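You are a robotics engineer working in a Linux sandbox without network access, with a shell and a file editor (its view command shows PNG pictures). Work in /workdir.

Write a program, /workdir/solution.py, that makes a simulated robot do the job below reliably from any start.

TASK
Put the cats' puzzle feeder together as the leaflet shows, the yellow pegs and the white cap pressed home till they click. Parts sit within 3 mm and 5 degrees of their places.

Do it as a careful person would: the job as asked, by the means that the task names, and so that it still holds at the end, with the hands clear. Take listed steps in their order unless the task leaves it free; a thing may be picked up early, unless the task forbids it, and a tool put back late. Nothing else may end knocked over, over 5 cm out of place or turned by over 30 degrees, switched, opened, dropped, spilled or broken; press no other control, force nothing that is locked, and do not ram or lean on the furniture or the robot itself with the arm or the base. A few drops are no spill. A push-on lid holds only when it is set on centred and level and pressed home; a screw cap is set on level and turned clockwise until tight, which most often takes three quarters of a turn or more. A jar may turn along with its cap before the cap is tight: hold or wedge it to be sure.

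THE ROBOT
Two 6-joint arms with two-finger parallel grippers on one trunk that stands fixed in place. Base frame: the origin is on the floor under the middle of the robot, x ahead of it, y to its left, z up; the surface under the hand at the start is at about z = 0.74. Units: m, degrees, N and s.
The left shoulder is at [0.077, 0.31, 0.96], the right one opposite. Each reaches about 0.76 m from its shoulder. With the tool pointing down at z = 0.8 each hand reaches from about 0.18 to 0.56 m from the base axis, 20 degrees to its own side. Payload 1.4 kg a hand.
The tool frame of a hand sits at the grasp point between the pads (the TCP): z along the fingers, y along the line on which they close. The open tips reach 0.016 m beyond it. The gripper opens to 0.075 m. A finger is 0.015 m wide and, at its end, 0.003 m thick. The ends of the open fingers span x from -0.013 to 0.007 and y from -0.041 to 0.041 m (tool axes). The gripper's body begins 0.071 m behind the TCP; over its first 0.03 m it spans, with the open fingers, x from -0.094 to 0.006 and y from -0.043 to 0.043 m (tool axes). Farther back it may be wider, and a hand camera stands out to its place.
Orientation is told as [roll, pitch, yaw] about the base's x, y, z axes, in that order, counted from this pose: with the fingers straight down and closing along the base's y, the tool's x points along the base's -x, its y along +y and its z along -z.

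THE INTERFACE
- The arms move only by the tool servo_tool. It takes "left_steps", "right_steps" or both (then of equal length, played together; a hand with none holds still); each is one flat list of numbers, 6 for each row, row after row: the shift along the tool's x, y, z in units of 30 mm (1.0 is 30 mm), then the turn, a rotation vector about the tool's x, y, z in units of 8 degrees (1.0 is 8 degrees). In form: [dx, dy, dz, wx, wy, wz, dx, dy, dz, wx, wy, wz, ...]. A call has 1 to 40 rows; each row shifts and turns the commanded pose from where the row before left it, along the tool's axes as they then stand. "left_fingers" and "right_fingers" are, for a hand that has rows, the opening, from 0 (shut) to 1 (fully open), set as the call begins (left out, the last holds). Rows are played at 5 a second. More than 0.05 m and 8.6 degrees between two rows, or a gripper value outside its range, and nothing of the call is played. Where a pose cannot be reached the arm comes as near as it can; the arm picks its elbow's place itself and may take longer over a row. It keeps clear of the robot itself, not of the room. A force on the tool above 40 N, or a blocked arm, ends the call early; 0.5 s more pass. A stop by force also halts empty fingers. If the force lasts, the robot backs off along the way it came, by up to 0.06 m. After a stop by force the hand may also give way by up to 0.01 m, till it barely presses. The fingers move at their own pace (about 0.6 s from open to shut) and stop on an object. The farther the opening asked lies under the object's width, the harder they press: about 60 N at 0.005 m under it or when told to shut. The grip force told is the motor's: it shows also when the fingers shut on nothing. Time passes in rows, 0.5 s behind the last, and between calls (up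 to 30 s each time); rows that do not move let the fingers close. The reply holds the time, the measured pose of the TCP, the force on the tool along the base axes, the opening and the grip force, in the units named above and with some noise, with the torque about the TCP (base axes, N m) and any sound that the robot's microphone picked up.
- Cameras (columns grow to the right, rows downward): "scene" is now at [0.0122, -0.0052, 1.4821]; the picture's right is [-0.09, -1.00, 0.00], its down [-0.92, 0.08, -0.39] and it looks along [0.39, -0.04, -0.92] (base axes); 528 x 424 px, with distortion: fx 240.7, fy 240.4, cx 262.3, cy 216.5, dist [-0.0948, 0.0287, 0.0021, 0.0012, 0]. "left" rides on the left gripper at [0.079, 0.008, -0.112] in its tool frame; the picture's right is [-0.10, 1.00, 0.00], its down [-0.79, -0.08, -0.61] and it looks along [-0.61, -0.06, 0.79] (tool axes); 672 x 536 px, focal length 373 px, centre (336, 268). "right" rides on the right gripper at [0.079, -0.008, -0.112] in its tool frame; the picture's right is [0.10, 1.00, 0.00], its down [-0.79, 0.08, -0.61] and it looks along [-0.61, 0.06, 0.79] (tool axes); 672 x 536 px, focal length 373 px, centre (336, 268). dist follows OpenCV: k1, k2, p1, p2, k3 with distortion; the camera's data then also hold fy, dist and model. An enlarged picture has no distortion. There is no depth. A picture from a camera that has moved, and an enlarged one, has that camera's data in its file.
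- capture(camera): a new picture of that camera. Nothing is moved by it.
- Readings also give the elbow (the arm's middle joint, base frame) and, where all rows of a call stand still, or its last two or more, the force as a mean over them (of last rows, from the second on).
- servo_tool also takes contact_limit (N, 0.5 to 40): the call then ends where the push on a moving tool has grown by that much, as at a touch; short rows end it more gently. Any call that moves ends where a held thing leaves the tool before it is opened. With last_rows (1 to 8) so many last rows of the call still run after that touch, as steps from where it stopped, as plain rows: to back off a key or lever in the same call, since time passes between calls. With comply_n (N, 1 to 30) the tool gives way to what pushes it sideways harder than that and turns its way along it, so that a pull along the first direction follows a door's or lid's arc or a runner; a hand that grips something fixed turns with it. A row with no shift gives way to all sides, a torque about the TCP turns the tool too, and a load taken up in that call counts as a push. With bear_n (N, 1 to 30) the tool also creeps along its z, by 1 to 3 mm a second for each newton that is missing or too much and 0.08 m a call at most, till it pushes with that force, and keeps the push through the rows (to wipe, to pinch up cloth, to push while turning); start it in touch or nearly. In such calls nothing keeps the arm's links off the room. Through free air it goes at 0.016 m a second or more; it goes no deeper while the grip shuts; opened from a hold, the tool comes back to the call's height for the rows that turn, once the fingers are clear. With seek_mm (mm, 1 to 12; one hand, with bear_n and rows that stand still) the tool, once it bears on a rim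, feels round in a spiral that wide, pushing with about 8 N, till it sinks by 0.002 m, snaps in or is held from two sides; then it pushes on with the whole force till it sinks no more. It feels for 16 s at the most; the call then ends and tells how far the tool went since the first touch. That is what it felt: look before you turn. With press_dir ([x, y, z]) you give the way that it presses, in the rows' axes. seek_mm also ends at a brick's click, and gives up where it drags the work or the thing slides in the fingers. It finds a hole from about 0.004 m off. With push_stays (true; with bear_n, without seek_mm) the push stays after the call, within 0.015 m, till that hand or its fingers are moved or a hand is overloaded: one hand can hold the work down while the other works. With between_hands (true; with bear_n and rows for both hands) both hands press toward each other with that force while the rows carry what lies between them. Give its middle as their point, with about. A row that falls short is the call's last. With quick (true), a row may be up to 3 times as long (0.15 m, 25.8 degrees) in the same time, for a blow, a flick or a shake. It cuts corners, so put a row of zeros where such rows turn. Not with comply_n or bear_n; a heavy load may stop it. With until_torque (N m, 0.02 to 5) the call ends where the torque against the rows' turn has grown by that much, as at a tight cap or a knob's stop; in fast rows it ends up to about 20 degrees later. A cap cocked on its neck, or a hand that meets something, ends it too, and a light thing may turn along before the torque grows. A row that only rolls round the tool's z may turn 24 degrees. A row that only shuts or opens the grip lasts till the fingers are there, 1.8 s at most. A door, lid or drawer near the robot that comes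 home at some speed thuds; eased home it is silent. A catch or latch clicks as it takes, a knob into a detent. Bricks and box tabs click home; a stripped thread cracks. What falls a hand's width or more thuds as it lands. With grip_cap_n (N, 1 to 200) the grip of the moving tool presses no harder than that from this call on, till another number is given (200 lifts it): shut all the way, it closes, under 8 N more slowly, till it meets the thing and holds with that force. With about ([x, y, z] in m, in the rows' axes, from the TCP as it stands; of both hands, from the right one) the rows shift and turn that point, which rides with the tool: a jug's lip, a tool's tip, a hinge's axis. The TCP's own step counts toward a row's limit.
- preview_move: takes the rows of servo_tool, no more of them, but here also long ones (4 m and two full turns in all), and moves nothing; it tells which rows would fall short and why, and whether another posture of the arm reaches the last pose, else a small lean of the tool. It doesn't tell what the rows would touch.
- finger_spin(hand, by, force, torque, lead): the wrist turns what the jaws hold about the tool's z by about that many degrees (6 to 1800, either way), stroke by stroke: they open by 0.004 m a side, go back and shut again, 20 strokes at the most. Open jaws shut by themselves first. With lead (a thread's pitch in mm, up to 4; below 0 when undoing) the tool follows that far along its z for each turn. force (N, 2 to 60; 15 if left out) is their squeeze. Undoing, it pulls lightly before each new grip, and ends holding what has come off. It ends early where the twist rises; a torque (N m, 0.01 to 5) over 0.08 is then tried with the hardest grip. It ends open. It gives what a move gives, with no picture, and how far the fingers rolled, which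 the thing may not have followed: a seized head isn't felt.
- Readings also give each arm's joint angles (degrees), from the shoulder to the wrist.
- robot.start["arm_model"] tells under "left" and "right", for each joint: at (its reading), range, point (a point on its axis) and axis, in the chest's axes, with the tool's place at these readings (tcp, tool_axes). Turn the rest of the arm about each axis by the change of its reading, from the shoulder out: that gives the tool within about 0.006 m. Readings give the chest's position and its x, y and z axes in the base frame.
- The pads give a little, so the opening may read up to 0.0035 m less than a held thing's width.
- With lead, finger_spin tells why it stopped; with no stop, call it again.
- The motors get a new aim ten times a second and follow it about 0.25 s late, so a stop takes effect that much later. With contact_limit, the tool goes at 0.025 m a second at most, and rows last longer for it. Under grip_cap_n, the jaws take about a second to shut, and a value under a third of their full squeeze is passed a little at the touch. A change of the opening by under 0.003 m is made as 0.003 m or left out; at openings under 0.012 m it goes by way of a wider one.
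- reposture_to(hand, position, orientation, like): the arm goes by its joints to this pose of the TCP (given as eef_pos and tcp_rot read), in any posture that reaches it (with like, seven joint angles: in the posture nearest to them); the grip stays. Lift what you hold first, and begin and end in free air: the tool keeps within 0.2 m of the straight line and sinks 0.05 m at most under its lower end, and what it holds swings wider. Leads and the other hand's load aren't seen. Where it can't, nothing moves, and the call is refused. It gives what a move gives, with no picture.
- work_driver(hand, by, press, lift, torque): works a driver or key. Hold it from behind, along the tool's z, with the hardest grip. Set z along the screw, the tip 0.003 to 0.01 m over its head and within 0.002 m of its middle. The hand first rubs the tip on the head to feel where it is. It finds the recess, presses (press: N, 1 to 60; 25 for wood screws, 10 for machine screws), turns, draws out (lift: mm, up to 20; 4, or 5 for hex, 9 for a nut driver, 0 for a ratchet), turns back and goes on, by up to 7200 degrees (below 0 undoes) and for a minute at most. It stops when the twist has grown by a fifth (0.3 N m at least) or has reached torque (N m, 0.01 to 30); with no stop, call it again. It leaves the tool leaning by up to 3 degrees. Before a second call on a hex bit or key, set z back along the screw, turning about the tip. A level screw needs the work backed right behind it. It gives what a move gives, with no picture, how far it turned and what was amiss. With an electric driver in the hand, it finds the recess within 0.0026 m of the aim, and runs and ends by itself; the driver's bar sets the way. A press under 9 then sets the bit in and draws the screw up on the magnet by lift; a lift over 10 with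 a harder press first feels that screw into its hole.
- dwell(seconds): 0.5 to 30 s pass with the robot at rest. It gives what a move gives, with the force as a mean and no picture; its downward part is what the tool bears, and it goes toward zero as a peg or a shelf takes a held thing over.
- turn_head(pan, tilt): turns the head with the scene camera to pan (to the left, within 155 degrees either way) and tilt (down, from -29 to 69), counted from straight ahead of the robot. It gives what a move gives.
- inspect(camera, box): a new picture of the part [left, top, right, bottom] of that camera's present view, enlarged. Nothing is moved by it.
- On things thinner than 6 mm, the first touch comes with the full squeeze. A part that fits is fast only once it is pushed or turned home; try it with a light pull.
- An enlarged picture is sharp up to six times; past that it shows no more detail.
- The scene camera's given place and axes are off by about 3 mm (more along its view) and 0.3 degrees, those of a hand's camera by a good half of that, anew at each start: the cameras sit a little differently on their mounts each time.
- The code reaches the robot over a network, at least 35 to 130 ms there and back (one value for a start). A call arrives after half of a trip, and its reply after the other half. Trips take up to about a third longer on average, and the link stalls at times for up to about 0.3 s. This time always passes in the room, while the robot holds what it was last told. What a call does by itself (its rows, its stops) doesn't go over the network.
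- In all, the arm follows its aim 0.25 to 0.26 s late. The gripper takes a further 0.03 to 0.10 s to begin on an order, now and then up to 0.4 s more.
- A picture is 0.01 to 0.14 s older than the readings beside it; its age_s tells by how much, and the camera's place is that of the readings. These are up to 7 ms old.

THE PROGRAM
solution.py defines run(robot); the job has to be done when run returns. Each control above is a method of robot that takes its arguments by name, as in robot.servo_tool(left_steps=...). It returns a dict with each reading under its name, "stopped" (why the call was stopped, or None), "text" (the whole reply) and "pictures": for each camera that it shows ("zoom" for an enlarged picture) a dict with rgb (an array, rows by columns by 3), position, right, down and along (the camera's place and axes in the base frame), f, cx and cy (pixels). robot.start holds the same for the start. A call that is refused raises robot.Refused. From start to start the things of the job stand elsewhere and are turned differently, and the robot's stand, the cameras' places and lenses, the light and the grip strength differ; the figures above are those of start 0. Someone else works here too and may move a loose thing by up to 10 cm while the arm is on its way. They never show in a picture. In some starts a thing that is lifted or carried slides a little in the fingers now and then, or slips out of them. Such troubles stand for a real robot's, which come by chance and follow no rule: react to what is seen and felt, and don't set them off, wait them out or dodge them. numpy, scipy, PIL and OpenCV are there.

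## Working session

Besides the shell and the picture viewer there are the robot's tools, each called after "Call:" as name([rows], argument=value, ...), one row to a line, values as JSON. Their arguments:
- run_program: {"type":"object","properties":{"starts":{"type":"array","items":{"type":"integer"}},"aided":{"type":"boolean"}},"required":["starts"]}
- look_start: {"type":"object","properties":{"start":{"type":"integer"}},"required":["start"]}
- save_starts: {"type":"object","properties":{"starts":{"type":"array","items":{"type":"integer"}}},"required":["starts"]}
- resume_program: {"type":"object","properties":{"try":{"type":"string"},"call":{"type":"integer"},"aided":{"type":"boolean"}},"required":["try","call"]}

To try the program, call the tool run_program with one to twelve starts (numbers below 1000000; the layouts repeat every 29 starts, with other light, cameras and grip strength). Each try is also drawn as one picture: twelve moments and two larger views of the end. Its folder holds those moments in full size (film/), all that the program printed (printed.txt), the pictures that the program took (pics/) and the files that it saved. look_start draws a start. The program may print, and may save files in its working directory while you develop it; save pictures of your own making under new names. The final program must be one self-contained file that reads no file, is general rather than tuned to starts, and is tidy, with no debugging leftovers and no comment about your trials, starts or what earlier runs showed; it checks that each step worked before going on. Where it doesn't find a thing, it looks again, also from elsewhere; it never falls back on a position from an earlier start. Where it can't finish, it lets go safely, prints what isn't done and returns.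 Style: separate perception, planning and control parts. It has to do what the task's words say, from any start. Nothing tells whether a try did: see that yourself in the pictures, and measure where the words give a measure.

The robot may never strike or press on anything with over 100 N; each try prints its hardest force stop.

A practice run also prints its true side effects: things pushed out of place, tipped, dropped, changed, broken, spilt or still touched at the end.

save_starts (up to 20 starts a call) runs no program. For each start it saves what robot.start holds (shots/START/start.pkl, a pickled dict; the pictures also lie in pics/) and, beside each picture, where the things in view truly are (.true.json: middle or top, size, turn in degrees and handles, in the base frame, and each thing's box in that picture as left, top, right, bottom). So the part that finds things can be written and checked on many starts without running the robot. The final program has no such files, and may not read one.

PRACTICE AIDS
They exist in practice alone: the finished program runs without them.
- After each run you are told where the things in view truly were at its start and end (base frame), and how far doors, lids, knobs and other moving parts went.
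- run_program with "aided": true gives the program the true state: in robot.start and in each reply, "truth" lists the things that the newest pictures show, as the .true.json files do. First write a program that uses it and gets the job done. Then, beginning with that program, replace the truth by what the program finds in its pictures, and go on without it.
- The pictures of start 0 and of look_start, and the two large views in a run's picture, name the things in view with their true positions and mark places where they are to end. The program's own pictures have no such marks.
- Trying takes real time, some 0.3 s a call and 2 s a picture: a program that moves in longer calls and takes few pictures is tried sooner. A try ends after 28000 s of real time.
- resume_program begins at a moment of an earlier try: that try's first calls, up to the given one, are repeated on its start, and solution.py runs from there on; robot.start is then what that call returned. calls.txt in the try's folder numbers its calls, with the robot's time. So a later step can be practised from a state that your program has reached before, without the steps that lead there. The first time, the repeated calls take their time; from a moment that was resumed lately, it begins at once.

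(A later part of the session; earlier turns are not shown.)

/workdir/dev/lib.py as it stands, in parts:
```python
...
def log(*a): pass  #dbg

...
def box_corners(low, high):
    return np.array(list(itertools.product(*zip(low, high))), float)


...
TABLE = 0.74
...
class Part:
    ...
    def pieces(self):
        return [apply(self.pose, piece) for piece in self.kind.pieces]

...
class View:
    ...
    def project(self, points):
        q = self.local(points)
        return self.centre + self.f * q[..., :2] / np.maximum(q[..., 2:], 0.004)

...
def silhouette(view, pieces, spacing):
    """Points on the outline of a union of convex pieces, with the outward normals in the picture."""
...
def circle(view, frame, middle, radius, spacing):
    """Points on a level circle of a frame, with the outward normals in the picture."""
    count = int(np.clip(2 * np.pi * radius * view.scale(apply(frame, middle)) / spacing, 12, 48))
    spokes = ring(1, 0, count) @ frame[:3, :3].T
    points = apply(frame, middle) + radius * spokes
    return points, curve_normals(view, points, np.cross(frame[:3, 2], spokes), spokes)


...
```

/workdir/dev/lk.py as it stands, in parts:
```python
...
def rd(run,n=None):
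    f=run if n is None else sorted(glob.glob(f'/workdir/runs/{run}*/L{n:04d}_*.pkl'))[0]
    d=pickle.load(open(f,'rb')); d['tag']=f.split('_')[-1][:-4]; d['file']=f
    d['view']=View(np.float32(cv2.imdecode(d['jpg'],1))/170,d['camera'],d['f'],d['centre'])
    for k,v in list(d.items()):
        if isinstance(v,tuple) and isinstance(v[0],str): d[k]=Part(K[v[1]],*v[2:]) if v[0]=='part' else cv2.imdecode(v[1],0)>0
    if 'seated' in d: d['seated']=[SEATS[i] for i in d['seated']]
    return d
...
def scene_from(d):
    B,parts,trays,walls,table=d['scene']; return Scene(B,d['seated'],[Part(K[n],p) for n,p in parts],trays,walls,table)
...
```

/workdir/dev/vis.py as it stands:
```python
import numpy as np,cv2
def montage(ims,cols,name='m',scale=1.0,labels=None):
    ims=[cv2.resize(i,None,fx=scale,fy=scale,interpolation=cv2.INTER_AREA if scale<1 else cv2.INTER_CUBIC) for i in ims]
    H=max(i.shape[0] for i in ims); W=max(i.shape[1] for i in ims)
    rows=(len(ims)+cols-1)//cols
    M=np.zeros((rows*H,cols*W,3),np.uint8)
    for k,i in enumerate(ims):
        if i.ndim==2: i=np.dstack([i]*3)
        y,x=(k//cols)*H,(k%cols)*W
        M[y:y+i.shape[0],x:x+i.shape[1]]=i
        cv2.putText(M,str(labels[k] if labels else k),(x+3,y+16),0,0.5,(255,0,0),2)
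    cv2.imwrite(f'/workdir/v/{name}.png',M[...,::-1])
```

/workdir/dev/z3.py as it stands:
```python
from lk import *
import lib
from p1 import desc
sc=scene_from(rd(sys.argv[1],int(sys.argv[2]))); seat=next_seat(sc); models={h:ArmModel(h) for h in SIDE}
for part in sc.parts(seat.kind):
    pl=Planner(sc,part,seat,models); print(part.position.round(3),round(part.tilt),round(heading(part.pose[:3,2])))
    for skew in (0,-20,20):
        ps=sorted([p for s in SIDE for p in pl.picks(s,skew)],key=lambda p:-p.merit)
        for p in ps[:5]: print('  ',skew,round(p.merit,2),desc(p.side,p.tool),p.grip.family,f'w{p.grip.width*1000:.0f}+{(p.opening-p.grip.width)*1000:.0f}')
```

```bash
cd /workdir && cp -r src src_bak_026 && awk '$1>=296' runs/026_start12/log.txt | cut -c1-170 | grep -v Traceback | head -90
```

```text
296   part lid [-0.8 0.4 -2.5] turn 1.02 score 1.04
298   check lid [0.6 0.5 0.4] turn 0.12 score 0.96
299     go l [-0.9 -0.1 -0.7 | -0.1 -0.0 0.0] w 29.50
300     go l [0.6 -0.4 0.1 | -0.0 -0.0 0.0] w 29.50
300   reached l [0.6 -0.4 -1.9 | 0.0 0.2 0.1] along 1.89
301   grip 13.40
303   held lid [-0.5 -0.1 -0.4 | -0.3 0.3 -0.5] score 0.85
303 ONWARD Seating -0.01 left r0.42 tilt10 spin17 lean3 m34 el90 [247.5 -71.2 808.4]
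305   held lid [0.3 0.0 -0.4 | -0.0 0.1 0.0] score 0.82
306   board [0.8 1.5 0.1 | 0.0 -0.2 0.0] share 0.90
308   held lid [-0.1 -0.1 0.6 | 0.3 -1.1 -0.0] score 0.84
309   board [-0.7 -0.8 0.0 | -0.0 -0.0 -0.1] share 0.90
310     go l [-0.7 1.9 -1.0 | 0.2 0.1 0.0] w 13.40
311     go l [0.4 -0.4 0.8 | -0.2 -0.1 -0.0] w 13.40
312   press 4 5 False z 67.86
313   held lid [-0.2 -0.0 0.2 | 0.1 0.5 -0.0] score 0.85
314   board [-0.4 -0.4 0.1 | 0.0 -0.0 -0.1] share 0.88
314 landed lid foot-entry [1.6 -1.8 -8.1] miss [-2.7 3.1 0.0] tilt 0.96
315   press 8 6 False z 67.20
316   eased z 69.01
317   held lid [-0.0 -0.1 0.1 | -0.1 -0.2 0.1] score 0.85
318   board [0.3 -0.1 -0.1 | -0.0 0.0 0.1] share 0.88
319   let go z 67.96
321   board [1.0 0.7 0.6 | -0.0 -0.0 0.0] share 0.90
322   check lid [0.4 -1.2 -1.1] turn 1.12 score 0.96
322 finish lid [0.4 -1.2 -1.1] 1.12 0.96
331 SURVEY real 526 cpu 69 sim 373 [346.5 -33.4] 170.25 seated 6 loose 7 trays 4
331 PICK tunnel [558.3 -401.4 772.7] t 24.99 merit -0.11 right r0.51 tilt25 spin19 lean15 m26 el74 (0, 0, -3, 9, 0, 0, 8, 0, 0) w53+14 scoop0
334   part tunnel [-4.1 -11.8 2.0] turn 1.34 score 0.95
336   check tunnel [-1.6 -0.2 0.3] turn 0.80 score 0.74
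337     go r [0.1 -1.1 0.0 | -0.1 -0.1 -0.0] w 67.30
338     go r [0.9 -0.9 0.2 | 0.0 -0.2 0.1] w 67.30
338   reached r [0.9 -0.7 -1.7 | 0.0 -0.4 0.5] along 1.63
339   grip 53.80
341   held tunnel [-0.1 0.9 2.5 | 1.5 -1.0 -0.0] score 0.71
341 ONWARD Seating -0.43 right r0.49 tilt2 spin40 lean1 m-1 el19 [454.2 -3.3 788.4]
343   held tunnel [-1.9 0.0 1.6 | 2.3 -1.4 -0.5] score 0.71
344   board [7.5 8.1 6.6 | 0.1 -0.0 -0.1] share 0.93
345     ! ['right hand out of reach, approached as far as the arm can: row 3 (row 3: joint 4 at its end (1 is at the shoulder); short by 0.004 m and 2.0 degrees)', 'stopp
345 SETBACK the right arm was stopped: stopped in row 3 (right hand): the force on the tool passed its limit at 40 N (the readings are from after the stop); the commanded
346     ! ['stopped in row 4 (right hand): the force on the tool passed its limit at 40 N (the readings are from after the stop); the commanded pose is now the measured o
346 SETBACK the right arm was stopped: stopped in row 4 (right hand): the force on the tool passed its limit at 40 N (the readings are from after the stop); the commanded
347     ! ['stopped in row 4 (right hand): the force on the tool passed its limit at 40 N (the readings are from after the stop); the commanded pose is now the measured o
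347 SETBACK the right arm was stopped: stopped in row 4 (right hand): the force on the tool passed its limit at 40 N (the readings are from after the stop); the commanded
348     ! ['stopped in row 4 (right hand): the force on the tool passed its limit at 40 N (the readings are from after the stop); the commanded pose is now the measured o
348 SETBACK the right arm was stopped: stopped in row 4 (right hand): the force on the tool passed its limit at 40 N (the readings are from after the stop); the commanded
348 SETBACK the tunnel can't be set down
348 END real 564 cpu 70 sim 399
```

```bash
cd /workdir && grep -E "SETBACK|PICK peg|ONWARD|HEMMED|SURVEY" runs/026_start11/log.txt | awk '$1>=330 && $1<=760' | cut -c1-170; echo; grep -E "SETBACK|PICK peg|ONWARD|HEMMED" runs/026_start10/log.txt | awk '$1>=330 && $1<=760' | cut -c1-170; grep -c HEMMED runs/026_*/log.txt
```

```text
334 SURVEY real 567 cpu 58 sim 369 [360.9 -44.5] -93.30 seated 6 loose 6 trays 4
345 ONWARD PutDown -3.85 right r0.54 tilt50 spin-11 lean-13 m41 el103 [340.5 159.1 784.4]
361 SURVEY real 614 cpu 62 sim 407 [360.9 -44.5] -93.30 seated 6 loose 6 trays 4
371 ONWARD Seating -0.30 left r0.35 tilt10 spin38 lean6 m45 el111 [319.5 58.2 783.7]
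400 SURVEY real 669 cpu 67 sim 440 [360.9 -44.4] -93.29 seated 7 loose 5 trays 4
400 PICK peg [468.3 -527.9 751.1] t 99.58 merit -0.09 right r0.46 tilt10 spin-72 lean-10 m26 el74 (0, 0, -9, 0, 9, 0, 10, 110, 0) w16+14 scoop0
411 ONWARD Handover -1.07 right r0.42 tilt56 spin50 lean35 m41 el134 left r0.41 tilt69 spin-48 lean-50 m35 el140
454 SURVEY real 764 cpu 72 sim 507 [357.2 -40.2] -95.12 seated 8 loose 4 trays 4
454 PICK peg [411.3 -386.2 748.9] t 86.82 merit -0.11 right r0.36 tilt7 spin-79 lean-7 m39 el109 (0, 0, -9, 0, 9, 0, 10, -80, 0) w16+14 scoop0
464 ONWARD Handover -1.13 right r0.43 tilt36 spin-82 lean36 m36 el96 left r0.41 tilt56 spin-17 lean-10 m35 el140
511 SURVEY real 863 cpu 77 sim 571 [354.8 -37.7] -96.28 seated 9 loose 3 trays 4
511 PICK peg [578.7 -352.2 753.9] t 91.69 merit -0.58 right r0.51 tilt13 spin-4 lean-1 m17 el57 (0, 0, -9, 0, 9, 0, 10, 105, 0) w16+9 scoop2
520 ONWARD Handover -1.09 right r0.42 tilt56 spin51 lean35 m41 el134 left r0.41 tilt58 spin-50 lean-36 m39 el136
567 SURVEY real 956 cpu 81 sim 638 [351.7 -34.4] -96.19 seated 10 loose 2 trays 4
577 SURVEY real 965 cpu 84 sim 642 [351.5 -34.1] -96.21 seated 10 loose 2 trays 4
587 SURVEY real 975 cpu 87 sim 647 [352.0 -34.5] -96.19 seated 10 loose 2 trays 4
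617 SETBACK no peg is to be seen
627 SURVEY real 1026 cpu 91 sim 691 [351.8 -34.4] -96.18 seated 10 loose 2 trays 4
637 SURVEY real 1036 cpu 93 sim 695 [351.6 -34.1] -96.21 seated 10 loose 2 trays 4
647 SURVEY real 1045 cpu 96 sim 700 [352.0 -34.5] -96.21 seated 10 loose 2 trays 4
677 SETBACK no peg is to be seen
687 SURVEY real 1095 cpu 100 sim 744 [351.8 -34.4] -96.17 seated 10 loose 2 trays 4
697 SURVEY real 1105 cpu 103 sim 749 [351.6 -34.2] -96.21 seated 10 loose 2 trays 4
707 SURVEY real 1115 cpu 106 sim 753 [351.9 -34.4] -96.20 seated 10 loose 2 trays 4
737 SETBACK no peg is to be seen
747 SURVEY real 1164 cpu 110 sim 798 [351.8 -34.4] -96.19 seated 10 loose 2 trays 4
757 SURVEY real 1173 cpu 113 sim 802 [351.5 -34.2] -96.19 seated 10 loose 2 trays 4

343 ONWARD PutDown -2.80 right r0.32 tilt50 spin60 lean46 m34 el141 [315.1 -501.3 769.5]
370 ONWARD Seating -0.43 right r0.39 tilt30 spin-19 lean-11 m51 el124 [407.7 -133.9 783.0]
415 PICK peg [415.0 -393.2 747.9] t 90.97 merit -0.05 right r0.36 tilt14 spin-53 lean-11 m46 el113 (0, 0, -9, 0, 9, 0, 10, 105, 0) w16+14 scoop0
426 ONWARD Handover -1.26 right r0.42 tilt60 spin43 lean50 m38 el124 left r0.42 tilt67 spin-41 lean-57 m31 el127
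472 PICK peg [641.7 -421.1 766.3] t 91.54 merit -0.43 right r0.59 tilt32 spin-78 lean-25 m13 el48 (0, 0, -9, 0, 9, 0, 10, 120, 0) w16+14 scoop0
484 ONWARD Handover -1.17 right r0.42 tilt60 spin42 lean50 m38 el124 left r0.42 tilt70 spin-39 lean-60 m28 el129
532 PICK peg [689.0 -417.8 754.1] t 86.24 merit -1.98 right r0.62 tilt36 spin10 lean7 m13 el47 (0, 0, 17, 0, 9, 0, 10, -50, 0) w15+2 scoop-4
542 ONWARD PutDown -3.83 right r0.25 tilt35 spin68 lean33 m25 el150 [309.8 -293.5 760.1]
557 PICK peg [322.5 -273.4 749.7] t 94.94 merit -0.06 right r0.27 tilt10 spin54 lean8 m40 el135 (0, 0, -9, 0, 9, 0, 10, -85, 0) w16+14 scoop0
566 ONWARD Handover -1.13 right r0.43 tilt36 spin-82 lean36 m36 el96 left r0.41 tilt59 spin12 lean-9 m32 el143
613 PICK peg [720.0 -373.7 748.1] t 88.97 merit -4.17 right r0.66 tilt35 spin111 lean-5 m7 el51 (0, 0, 17, 0, 9, 0, 13, 70, 0) w15+9 scoop-2
620 SETBACK the right fingers shut to 0.0000 m instead of 0.0150 m
682 SETBACK no peg is to be seen
742 SETBACK no peg is to be seen
runs/026_start0/log.txt:0
runs/026_start10/log.txt:0
runs/026_start11/log.txt:0
runs/026_start12/log.txt:0
runs/026_start13/log.txt:0
runs/026_start5/log.txt:0
runs/026_start6/log.txt:0
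runs/026_start7/log.txt:0
runs/026_start9/log.txt:0
```

```bash
cd /workdir && grep -n -B8 -A6 "left the tool" runs/026_start12/log.txt | cut -c1-150 | head -40; grep -E "SURVEY|DRAG" runs/026_start11/log.txt | head -8; cd dev; cat > q2.py <<'E'
from lk import *
run=sys.argv[1]; ims=[];lab=[]
box=[float(x) for x in sys.argv[2].split(',')]
for n in sys.argv[3:]:
    d=rd(run,int(n)); v=d['view']; im=np.uint8(np.clip(v.rgb*255,0,255))
    if d['scene']:
        sc=scene_from(d)
        for p in sc.loose:
            for q in v.project(silhouette(v,p.pieces(),5)[0]): cv2.circle(im,tuple(np.int32(np.clip(q,-9,9999))),1,(255,0,0),-1)
    px=v.project(box_corners((box[0],box[2],TABLE),(box[1],box[3],TABLE+.03))); lo=np.int32(np.maximum(px.min(0),0)); hi=np.int32(px.max(0))
    c=im[lo[1]:hi[1],lo[0]:hi[0]]; ims.append(cv2.resize(c,None,fx=480/c.shape[1],fy=480/c.shape[1])); lab.append(n)
montage(ims,min(len(ims),3),scale=1,labels=lab)
E
python3 q2.py 026_start11 .25,.8,-.65,0 $(grep SURVEY ../runs/026_start11/log.txt | awk '{print $1}' | sed -n '1p;2p;3p' | tr '\n' ' ') 334 400 567
```

```text
9-37   board [0.6 0.0 0.4 | 1.0 -0.1 -0.0] share 0.96
10-39   board [-1.9 3.8 0.3 | 0.2 -0.2 0.4] share 0.96
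11-41   board [1.4 -0.8 13.0 | 0.4 -0.5 -0.5] share 0.94
12-42 DRAG right r0.46 tilt0 spin71 lean0 m25 el72 42.60 [332.4 -16.8] -178.67
13-44   board [0.8 -2.9 -1.3 | -0.3 -0.6 0.0] share 0.96
14-46     go r [0.6 -0.1 0.0 | -0.1 -0.0 0.1] w 58.90
15-47     go r [0.2 -0.4 0.1 | 0.1 0.0 -0.0] w 58.90
16-48   grip 41.90
17:49     ! ['stopped in row 12 (right hand): the held thing left the tool; the commanded pose is now the measured one'] stopped in row 12 (right hand
18:49 SETBACK the right arm was stopped: stopped in row 12 (right hand): the held thing left the tool; the commanded pose is now the measured one
19-50   let go z 40.53
20-60 SURVEY real 104 cpu 16 sim 77 [397.7 -55.3] -177.63 seated 0 loose 13 trays 4
21-60 DRAG right r0.37 tilt0 spin-16 lean0 m35 el91 8.00 [334.9 -16.1] 178.97
22-62   board [-4.7 5.7 -1.5 | 0.9 0.5 -0.2] share 0.95
23-64     go r [-0.4 -0.2 -0.6 | -0.0 -0.0 0.0] w 23.90
24-65     go r [0.5 -0.2 0.3 | 0.0 0.1 -0.1] w 23.90
24 SURVEY real 31 cpu 8 sim 10 [600.9 -139.3] -69.61 seated 0 loose 13 trays 4
42 DRAG right r0.53 tilt20 spin29 lean10 m17 el57 8.00 [445.0 -104.3] -124.47
61 SURVEY real 103 cpu 14 sim 78 [458.8 -106.4] -120.58 seated 0 loose 12 trays 4
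61 DRAG right r0.51 tilt10 spin-53 lean-8 m13 el47 42.60 [323.4 -34.9] -90.84
79 SURVEY real 147 cpu 20 sim 106 [361.0 -44.6] -93.32 seated 0 loose 12 trays 4
118 SURVEY real 212 cpu 25 sim 145 [361.0 -44.5] -93.31 seated 1 loose 11 trays 4
157 SURVEY real 275 cpu 31 sim 184 [360.9 -44.6] -93.32 seated 2 loose 10 trays 4
183 SURVEY real 322 cpu 37 sim 216 [360.9 -44.6] -93.31 seated 2 loose 10 trays 4
```

View /workdir/v/m.png

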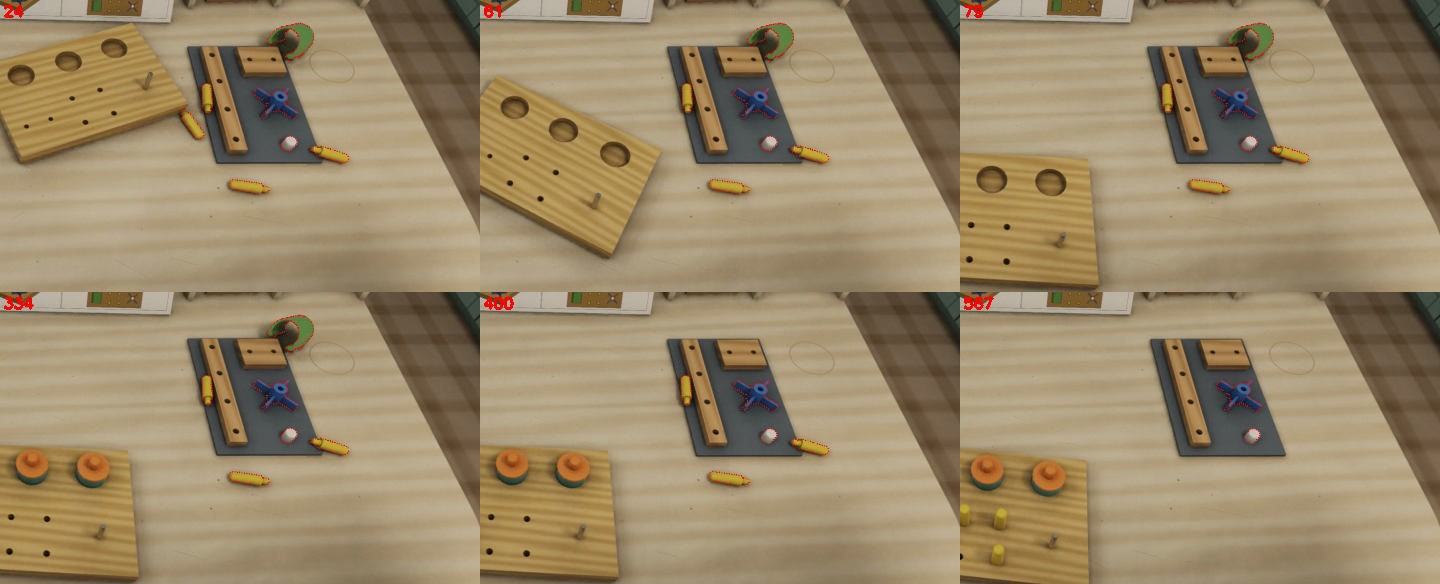

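```bash
cd /workdir && awk '$1>=42 && $1<=61' runs/026_start11/log.txt | cut -c1-150; grep -n "can be reached" runs/026_start11/log.txt; cd dev; python3 - <<'E'
from lk import *
import re
n=int([l for l in open('/workdir/runs/026_start11/log.txt') if 'can be reached' in l][0].split()[0])
ps=sorted(glob.glob('/workdir/runs/026_start11/pics/*'))
print(n,len(ps),[os.path.basename(p) for p in ps[-6:]])
E
sed -n '/^class Scene/,$p' ../src/e_finding.py
```

```text
42 DRAG right r0.53 tilt20 spin29 lean10 m17 el57 8.00 [445.0 -104.3] -124.47
44   board [-1.2 -2.2 -0.9 | -0.2 -0.4 0.4] share 0.95
46     go r [-0.5 -0.5 -0.1 | -0.0 -0.0 0.1] w 24.30
47     go r [0.6 1.0 0.9 | 0.1 -0.1 0.1] w 24.30
48   grip 7.60
50   let go z 46.84
51     ! ['heard: thud'] None
61 SURVEY real 103 cpu 14 sim 78 [458.8 -106.4] -120.58 seated 0 loose 12 trays 4
61 DRAG right r0.51 tilt10 spin-53 lean-8 m13 el47 42.60 [323.4 -34.9] -90.84
393:1032 SETBACK no peg can be reached
1032 1334 ['994_zoom.json', '994_zoom.png', '996_left.json', '996_left.png', '998_left.json', '998_left.png']
class Scene:
    """What stands where."""
    board: np.ndarray
    seated: list  # of SEATS
    loose: list
    trays: list
    walls: list
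    table: np.ndarray

    def supports(self):
        return self.trays + [apply(self.board, BOARD_PIECE)]

    def feeder(self):
        """The convex pieces of what stands on the board."""
        return [apply(self.board, AXLE_PIECE)] + [p for seat in self.seated for p in seat.within(self.board).pieces()]

    def irrelevant(self, view):
        """The pixels in which no loose part is looked for."""
        ground = view.ground(TABLE + 0.02)
        beyond = (ground[..., 0] > SHELVES + 0.01) | (np.abs(ground[..., 1]) > WORK_HIGH[1])
        for side in ConvexHull(self.table[:, :2]).equations:
            beyond |= ground[..., :2] @ side[:2] + side[2] > 0.02
        return beyond | view.cover(self.feeder() + self.walls[1:], 0.002 * view.f / (view.eye[2] - TABLE))

    def due(self):
        """The empty seats of the leaflet's first unfinished step."""
        empty = [seat for seat in SEATS if seat not in self.seated]
        return [seat for seat in empty if seat.kind is empty[0].kind]

    def parts(self, kind):
        return [part for part in self.loose if part.kind is kind]

    def standing_in(self, seat):
        """The loose part that stands in a seat without having been pressed home, or None."""
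        place = seat.within(self.board)
        return next((part for part in self.parts(seat.kind) if np.linalg.norm(part.position - place.position) < 0.011
                     and turn_apart(part.kind, part.pose, place.pose) < 12), None)


def still_seated(view, board, seated, loose):
    """The seated parts, less those that aren't seen in their seats while one too many of their kind lies about."""
    surplus = Counter(part.kind for part in loose if part.score > 0.75)
    surplus.subtract(seat.kind for seat in SEATS if seat not in seated)
    colours, present, nearer = hsv(view.rgb), [], view.cover([])
    for seat in sorted(seated, key=lambda s: np.linalg.norm(s.within(board).position - view.eye)):
        shown = view.cover(seat.within(board).pieces()) & ~nearer
        capped = any(np.allclose(other.position[:2], seat.position[:2]) for other in present)
        if capped or surplus[seat.kind] <= 0 or likeness(seat.kind, colours[:, shown]).sum() >= 0.3 * shown.sum():
            present.append(seat)
            nearer |= shown
    return [seat for seat in seated if seat in present]


def find_in_seats(view, scene):
    """The parts that stand in the seats that are due."""
    parts = []
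    for seat in scene.due():
        place = seat.within(scene.board)
        if not view.inside(view.project(place.position), 30):
            continue
        near, _ = view.crop(place.position, seat.kind.radius + 0.02)
        others = [other.within(scene.board) for other in scene.seated if other.kind is not SPINNER]
        hidden = near.cover([piece for other in others for piece in other.pieces()
                             if near.local(other.position)[2] < near.local(place.position)[2]])
        seen, _, edges = refine(place.pose, lambda p, reach: part_edges(near, replace(place, pose=p), reach, hidden),
                                spread_of((0.0012, 0.0012, 0.004), 2), (0.004, 0.003, 0.002, 0.0015))
        part = replace(place, pose=seen)
        part.score = rating(near, part, edges, likeness(seat.kind, hsv(near.rgb)), hidden, 0.0012)
        if VERBOSE: print('  in seat', seat.kind.name, round(part.score, 2))  #dbg
        if part.score > 0.62:
            parts.append(part)
    return parts


def find_loose(view, scene, kinds, hidden):
    """The parts of these kinds that a picture shows and that aren't seated yet, the clearest first."""
    found = find_in_seats(view, scene)
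    ignored = hidden | scene.irrelevant(view) | view.cover([piece for part in found for piece in part.pieces()], 4)
    found += [part for part in find_parts(view, kinds, ignored, scene.supports()) if part.position[0] < SHELVES - 0.015]
    return sorted(found, key=lambda part: -part.score)


def survey(view, seated):
    """The scene in an overview of the table, or None if the board isn't found."""
    board = find_board(view, seated, view.cover([]))
    if board is None:
        return None
    scene = Scene(board, seated, [], find_trays(view), find_walls(view), find_table(view))
    found = find_loose(view, scene, KINDS, view.cover([]))
    scene.seated = still_seated(view, board, seated, found)
    wanted = Counter(seat.kind for seat in SEATS if seat not in scene.seated)
    scene.loose = [part for kind in KINDS for part in [p for p in found if p.kind is kind][:wanted[kind]]]
    return scene
```

View /workdir/runs/026_start11/film.png

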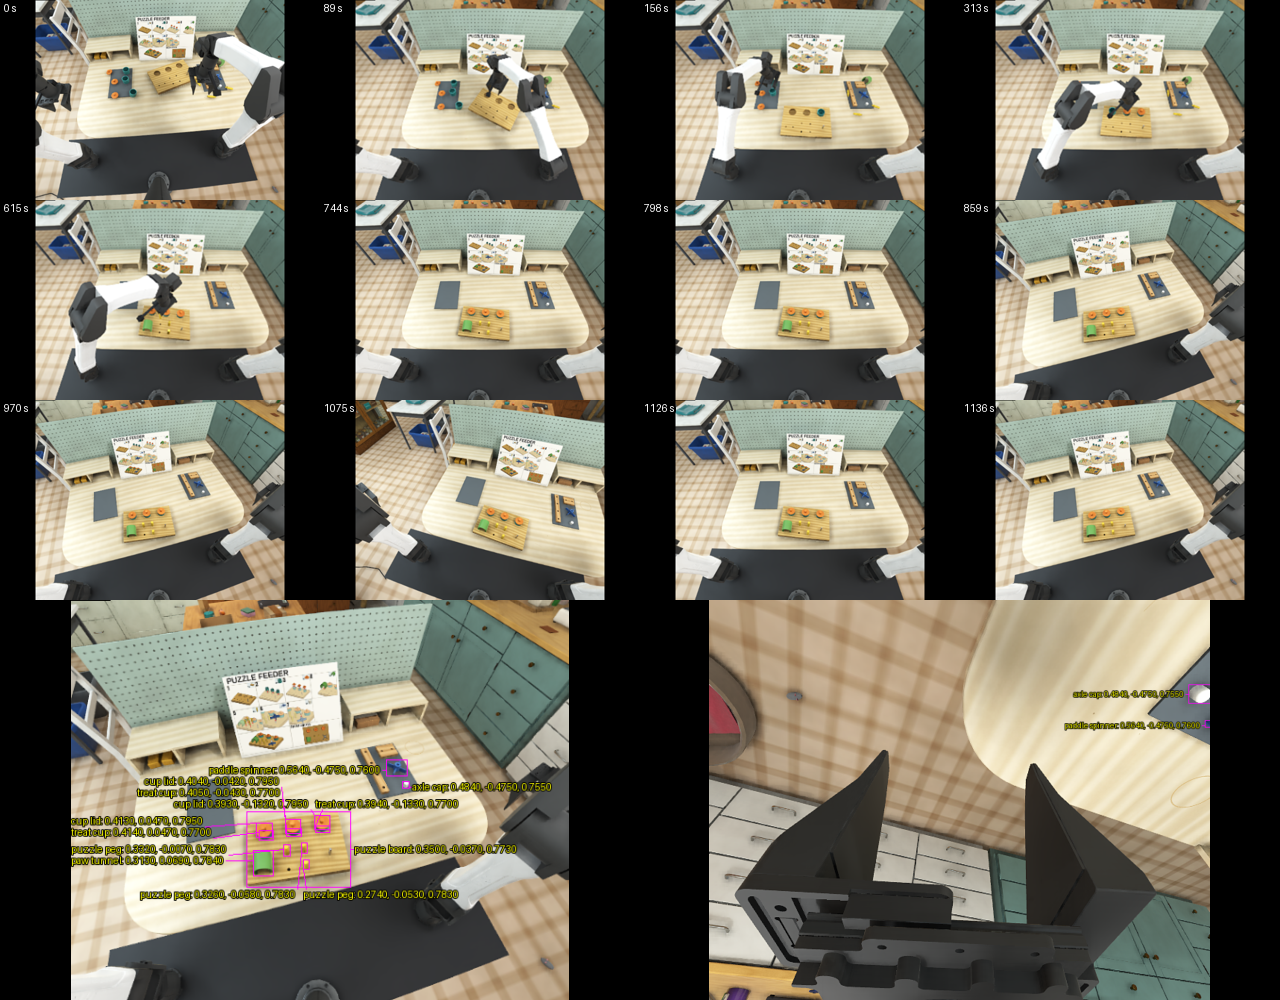

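```bash
cd /workdir && awk '$1>=613 && $1<=622' runs/026_start10/log.txt | cut -c1-150; awk '$1>=532 && $1<=542' runs/026_start10/log.txt | cut -c1-150;  grep -E "SETBACK|PICK peg" -A0 runs/026_start5/log.txt | cut -c1-150; cd dev; python3 z3.py 026_start10 613; python3 q2.py 026_start10 .5,.82,-.6,-.25 415 532 613; cp ../v/m.png ../v/a.png; python3 lk.py 026_start10 615 617 c=2 s=.7; python3 -c "
from PIL import Image
a,b=Image.open('/workdir/v/a.png'),Image.open('/workdir/v/m.png'); m=Image.new('RGB',(max(a.width,b.width),a.height+b.height)); m.paste(a,(0,0)); m.paste(b,(0,a.height)); m.save('/workdir/v/m.png')"
```

```text
613 SURVEY real 926 cpu 90 sim 685 [337.4 -27.9] 99.72 seated 10 loose 3 trays 4
613 PICK peg [720.0 -373.7 748.1] t 88.97 merit -4.17 right r0.66 tilt35 spin111 lean-5 m7 el51 (0, 0, 17, 0, 9, 0, 13, 70, 0) w15+9 scoop-2
615   part peg [0.2 -3.7 -3.5] turn 2.23 score 0.99
617   check peg [-0.1 0.9 -1.5] turn 0.66 score 0.94
618     go r [-0.5 -5.0 0.4 | -0.2 -0.1 0.0] w 24.00
619     go r [2.2 0.6 3.7 | -0.1 -0.2 -0.1] w 24.00
619   reached r [3.1 1.0 2.0 | -0.7 0.0 -0.1] along -0.07
620 SETBACK the right fingers shut to 0.0000 m instead of 0.0150 m
621   let go z 18.60
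532 SURVEY real 809 cpu 81 sim 588 [343.9 -31.2] 97.10 seated 9 loose 4 trays 4
532 PICK peg [689.0 -417.8 754.1] t 86.24 merit -1.98 right r0.62 tilt36 spin10 lean7 m13 el47 (0, 0, 17, 0, 9, 0, 10, -50, 0) w15+2 scoop-4
534   part peg [-1.0 -2.6 -0.6] turn 3.86 score 0.97
536   check peg [-0.4 -1.2 0.8] turn 0.20 score 0.90
537     go r [3.0 -0.9 7.2 | -0.2 -0.8 0.1] w 16.90
538     go r [1.3 0.9 1.0 | 0.2 -0.2 0.1] w 16.90
538   reached r [1.3 0.9 -1.0 | 0.1 -0.5 0.2] along 0.99
539   grip 13.60
540     go r [-3.8 -1.2 -11.8 | 0.1 1.2 -0.2] w 13.60
542   held peg [0.9 0.4 1.5 | -0.6 -1.3 -1.3] score 0.85
542 ONWARD PutDown -3.83 right r0.25 tilt35 spin68 lean33 m25 el150 [309.8 -293.5 760.1]
435 PICK peg [386.2 -214.4 749.2] t 90.17 merit -0.01 right r0.34 tilt10 spin-0 lean-0 m47 el115 (0, 0, -9, 0, 9, 0, 10, -80, 0) w16+14 scoop0
--
491 PICK peg [396.7 -357.8 751.7] t 81.37 merit -0.02 right r0.33 tilt24 spin8 lean4 m41 el134 (0, 0, -9, 0, 9, 0, 10, 105, 0) w16+14 scoop0
--
543 PICK peg [530.7 -190.1 748.5] t 91.64 merit -0.46 right r0.47 tilt20 spin-0 lean-15 m27 el76 (0, 0, -9, 0, 9, 0, 13, 105, 0) w16+14 scoop0
--
597 PICK peg [588.4 -213.2 753.9] t 88.90 merit -1.21 right r0.54 tilt19 spin-4 lean-2 m15 el52 (0, 0, -9, 0, 9, 0, 13, -70, 0) w16+9 scoop6
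--
604 SETBACK the fingers have landed on something beside the peg
--
616 PICK peg [588.5 -213.1 754.1] t 88.74 merit -2.02 right r0.54 tilt19 spin-5 lean-2 m15 el52 (0, 0, -9, 0, 9, 0, 13, -70, 0) w16+9 scoop6
--
623 SETBACK the fingers have landed on something beside the peg
--
635 PICK peg [588.6 -213.1 754.1] t 88.90 merit -2.70 right r0.54 tilt19 spin-5 lean-2 m15 el52 (0, 0, -9, 0, 9, 0, 10, -70, 0) w16+8 scoop7
--
642 SETBACK the fingers have landed on something beside the peg
--
654 PICK peg [588.9 -213.1 754.0] t 88.89 merit -2.12 right r0.51 tilt41 spin0 lean-19 m38 el98 (0, 0, 17, 0, 9, 0, 13, -50, 0) w15+7 scoop8
--
683 PICK peg [343.3 176.8 748.5] t 89.61 merit -0.08 left r0.31 tilt5 spin63 lean4 m50 el121 (0, 0, -9, 0, 9, 0, 10, -85, 0) w16+14 scoop0
[ 0.72  -0.374  0.748] 89 98
   0 -3.17 r tilt31 spin96 lean-5 m4 (0, 0, 17, 0, 9, 0, 13, 80, 0) w15+9
   20 -4.72 r tilt35 spin113 lean-4 m5 (0, 0, 17, 0, 9, 0, 13, 70, 0) w15+9
   20 -5.71 r tilt33 spin115 lean2 m3 (0, 0, 6, 0, 9, 0, 13, 75, 0) w16+9
```

View /workdir/v/m.png

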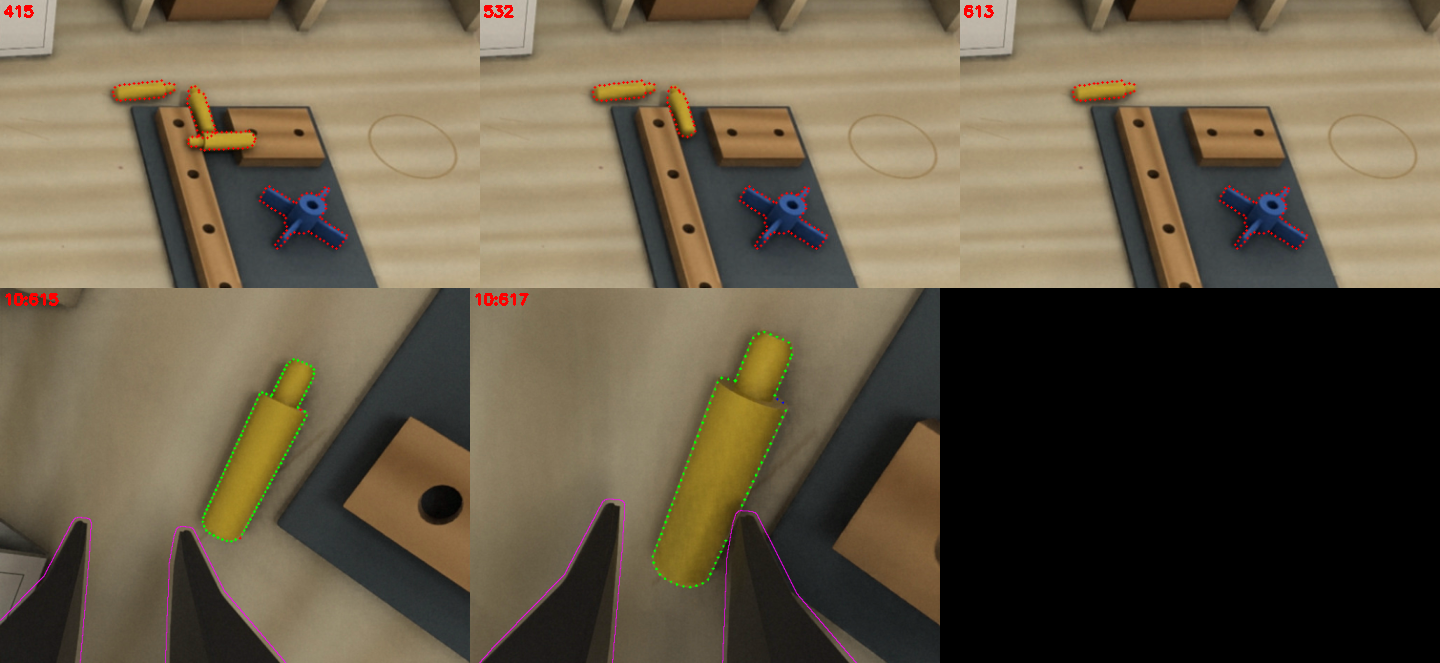

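```bash
cd /workdir && awk '$1>=597 && $1<=668' runs/026_start5/log.txt | grep -E "go r|reached|check|grip|held|ONW" | cut -c1-130; cd dev; python3 lk.py 026_start5 601 620 639 658 c=4 s=.7 2>&1 | tail -1
```

```text
601   check peg [-0.7 -0.2 -0.2] turn 0.55 score 0.93
602     go r [1.4 -1.8 3.3 | -0.1 -0.3 -0.1] w 25.40
603     go r [0.6 -3.5 11.1 | -0.1 -0.0 -0.0] w 25.40
604     go r [0.5 -2.7 9.5 | -0.8 -0.2 -0.5] w 25.50
604   reached r [0.5 -2.7 8.5 | -1.0 -0.5 -0.4] along -8.48
606     go r [-3.6 0.2 -28.5 | -0.1 1.5 0.0] w 41.50
620   check peg [0.3 -1.2 -0.5] turn 0.19 score 0.95
621     go r [2.6 1.2 2.6 | 0.0 -0.6 0.0] w 25.50
622     go r [1.8 -2.3 11.3 | -0.5 -0.8 0.0] w 25.50
623     go r [1.4 -1.9 9.6 | -0.3 -0.2 -0.0] w 25.50
623   reached r [1.4 -1.9 8.6 | -0.8 -1.2 -0.2] along -8.61
625     go r [-6.5 -0.2 -30.3 | -0.4 2.1 0.1] w 41.50
639   check peg [-0.7 -1.8 -0.8] turn 0.57 score 0.93
640     go r [1.5 -0.7 2.8 | -0.0 -0.1 -0.1] w 23.50
641     go r [1.8 -3.9 14.0 | -0.2 -0.2 0.1] w 23.70
642     go r [1.3 -3.1 12.1 | -0.7 -0.5 -0.2] w 23.70
642   reached r [1.3 -3.1 11.1 | -1.1 -1.2 -0.5] along -11.07
644     go r [-3.7 -2.3 -32.7 | -0.2 1.4 -0.1] w 39.60
658   check peg [0.8 -2.3 -0.6] turn 0.13 score 0.92
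659     go r [0.2 0.1 1.3 | -0.2 -0.0 -0.1] w 21.60
660     go r [4.4 -2.6 6.1 | -0.1 -1.0 -0.3] w 21.60
661     go r [1.2 -0.2 0.0 | 0.2 -0.2 -0.0] w 21.60
661   reached r [1.2 -0.5 -1.0 | -0.5 -1.3 -0.4] along 1.09
662   grip 13.40
663     go r [-6.4 -2.2 -13.0 | -0.3 1.8 0.1] w 13.50
665   held peg [-3.2 0.3 -0.3 | -0.2 -0.3 -0.3] score 0.84
665 ONWARD PutDown -3.52 right r0.53 tilt30 spin-14 lean-8 m29 el80 [327.8 157.4 762.8]
```

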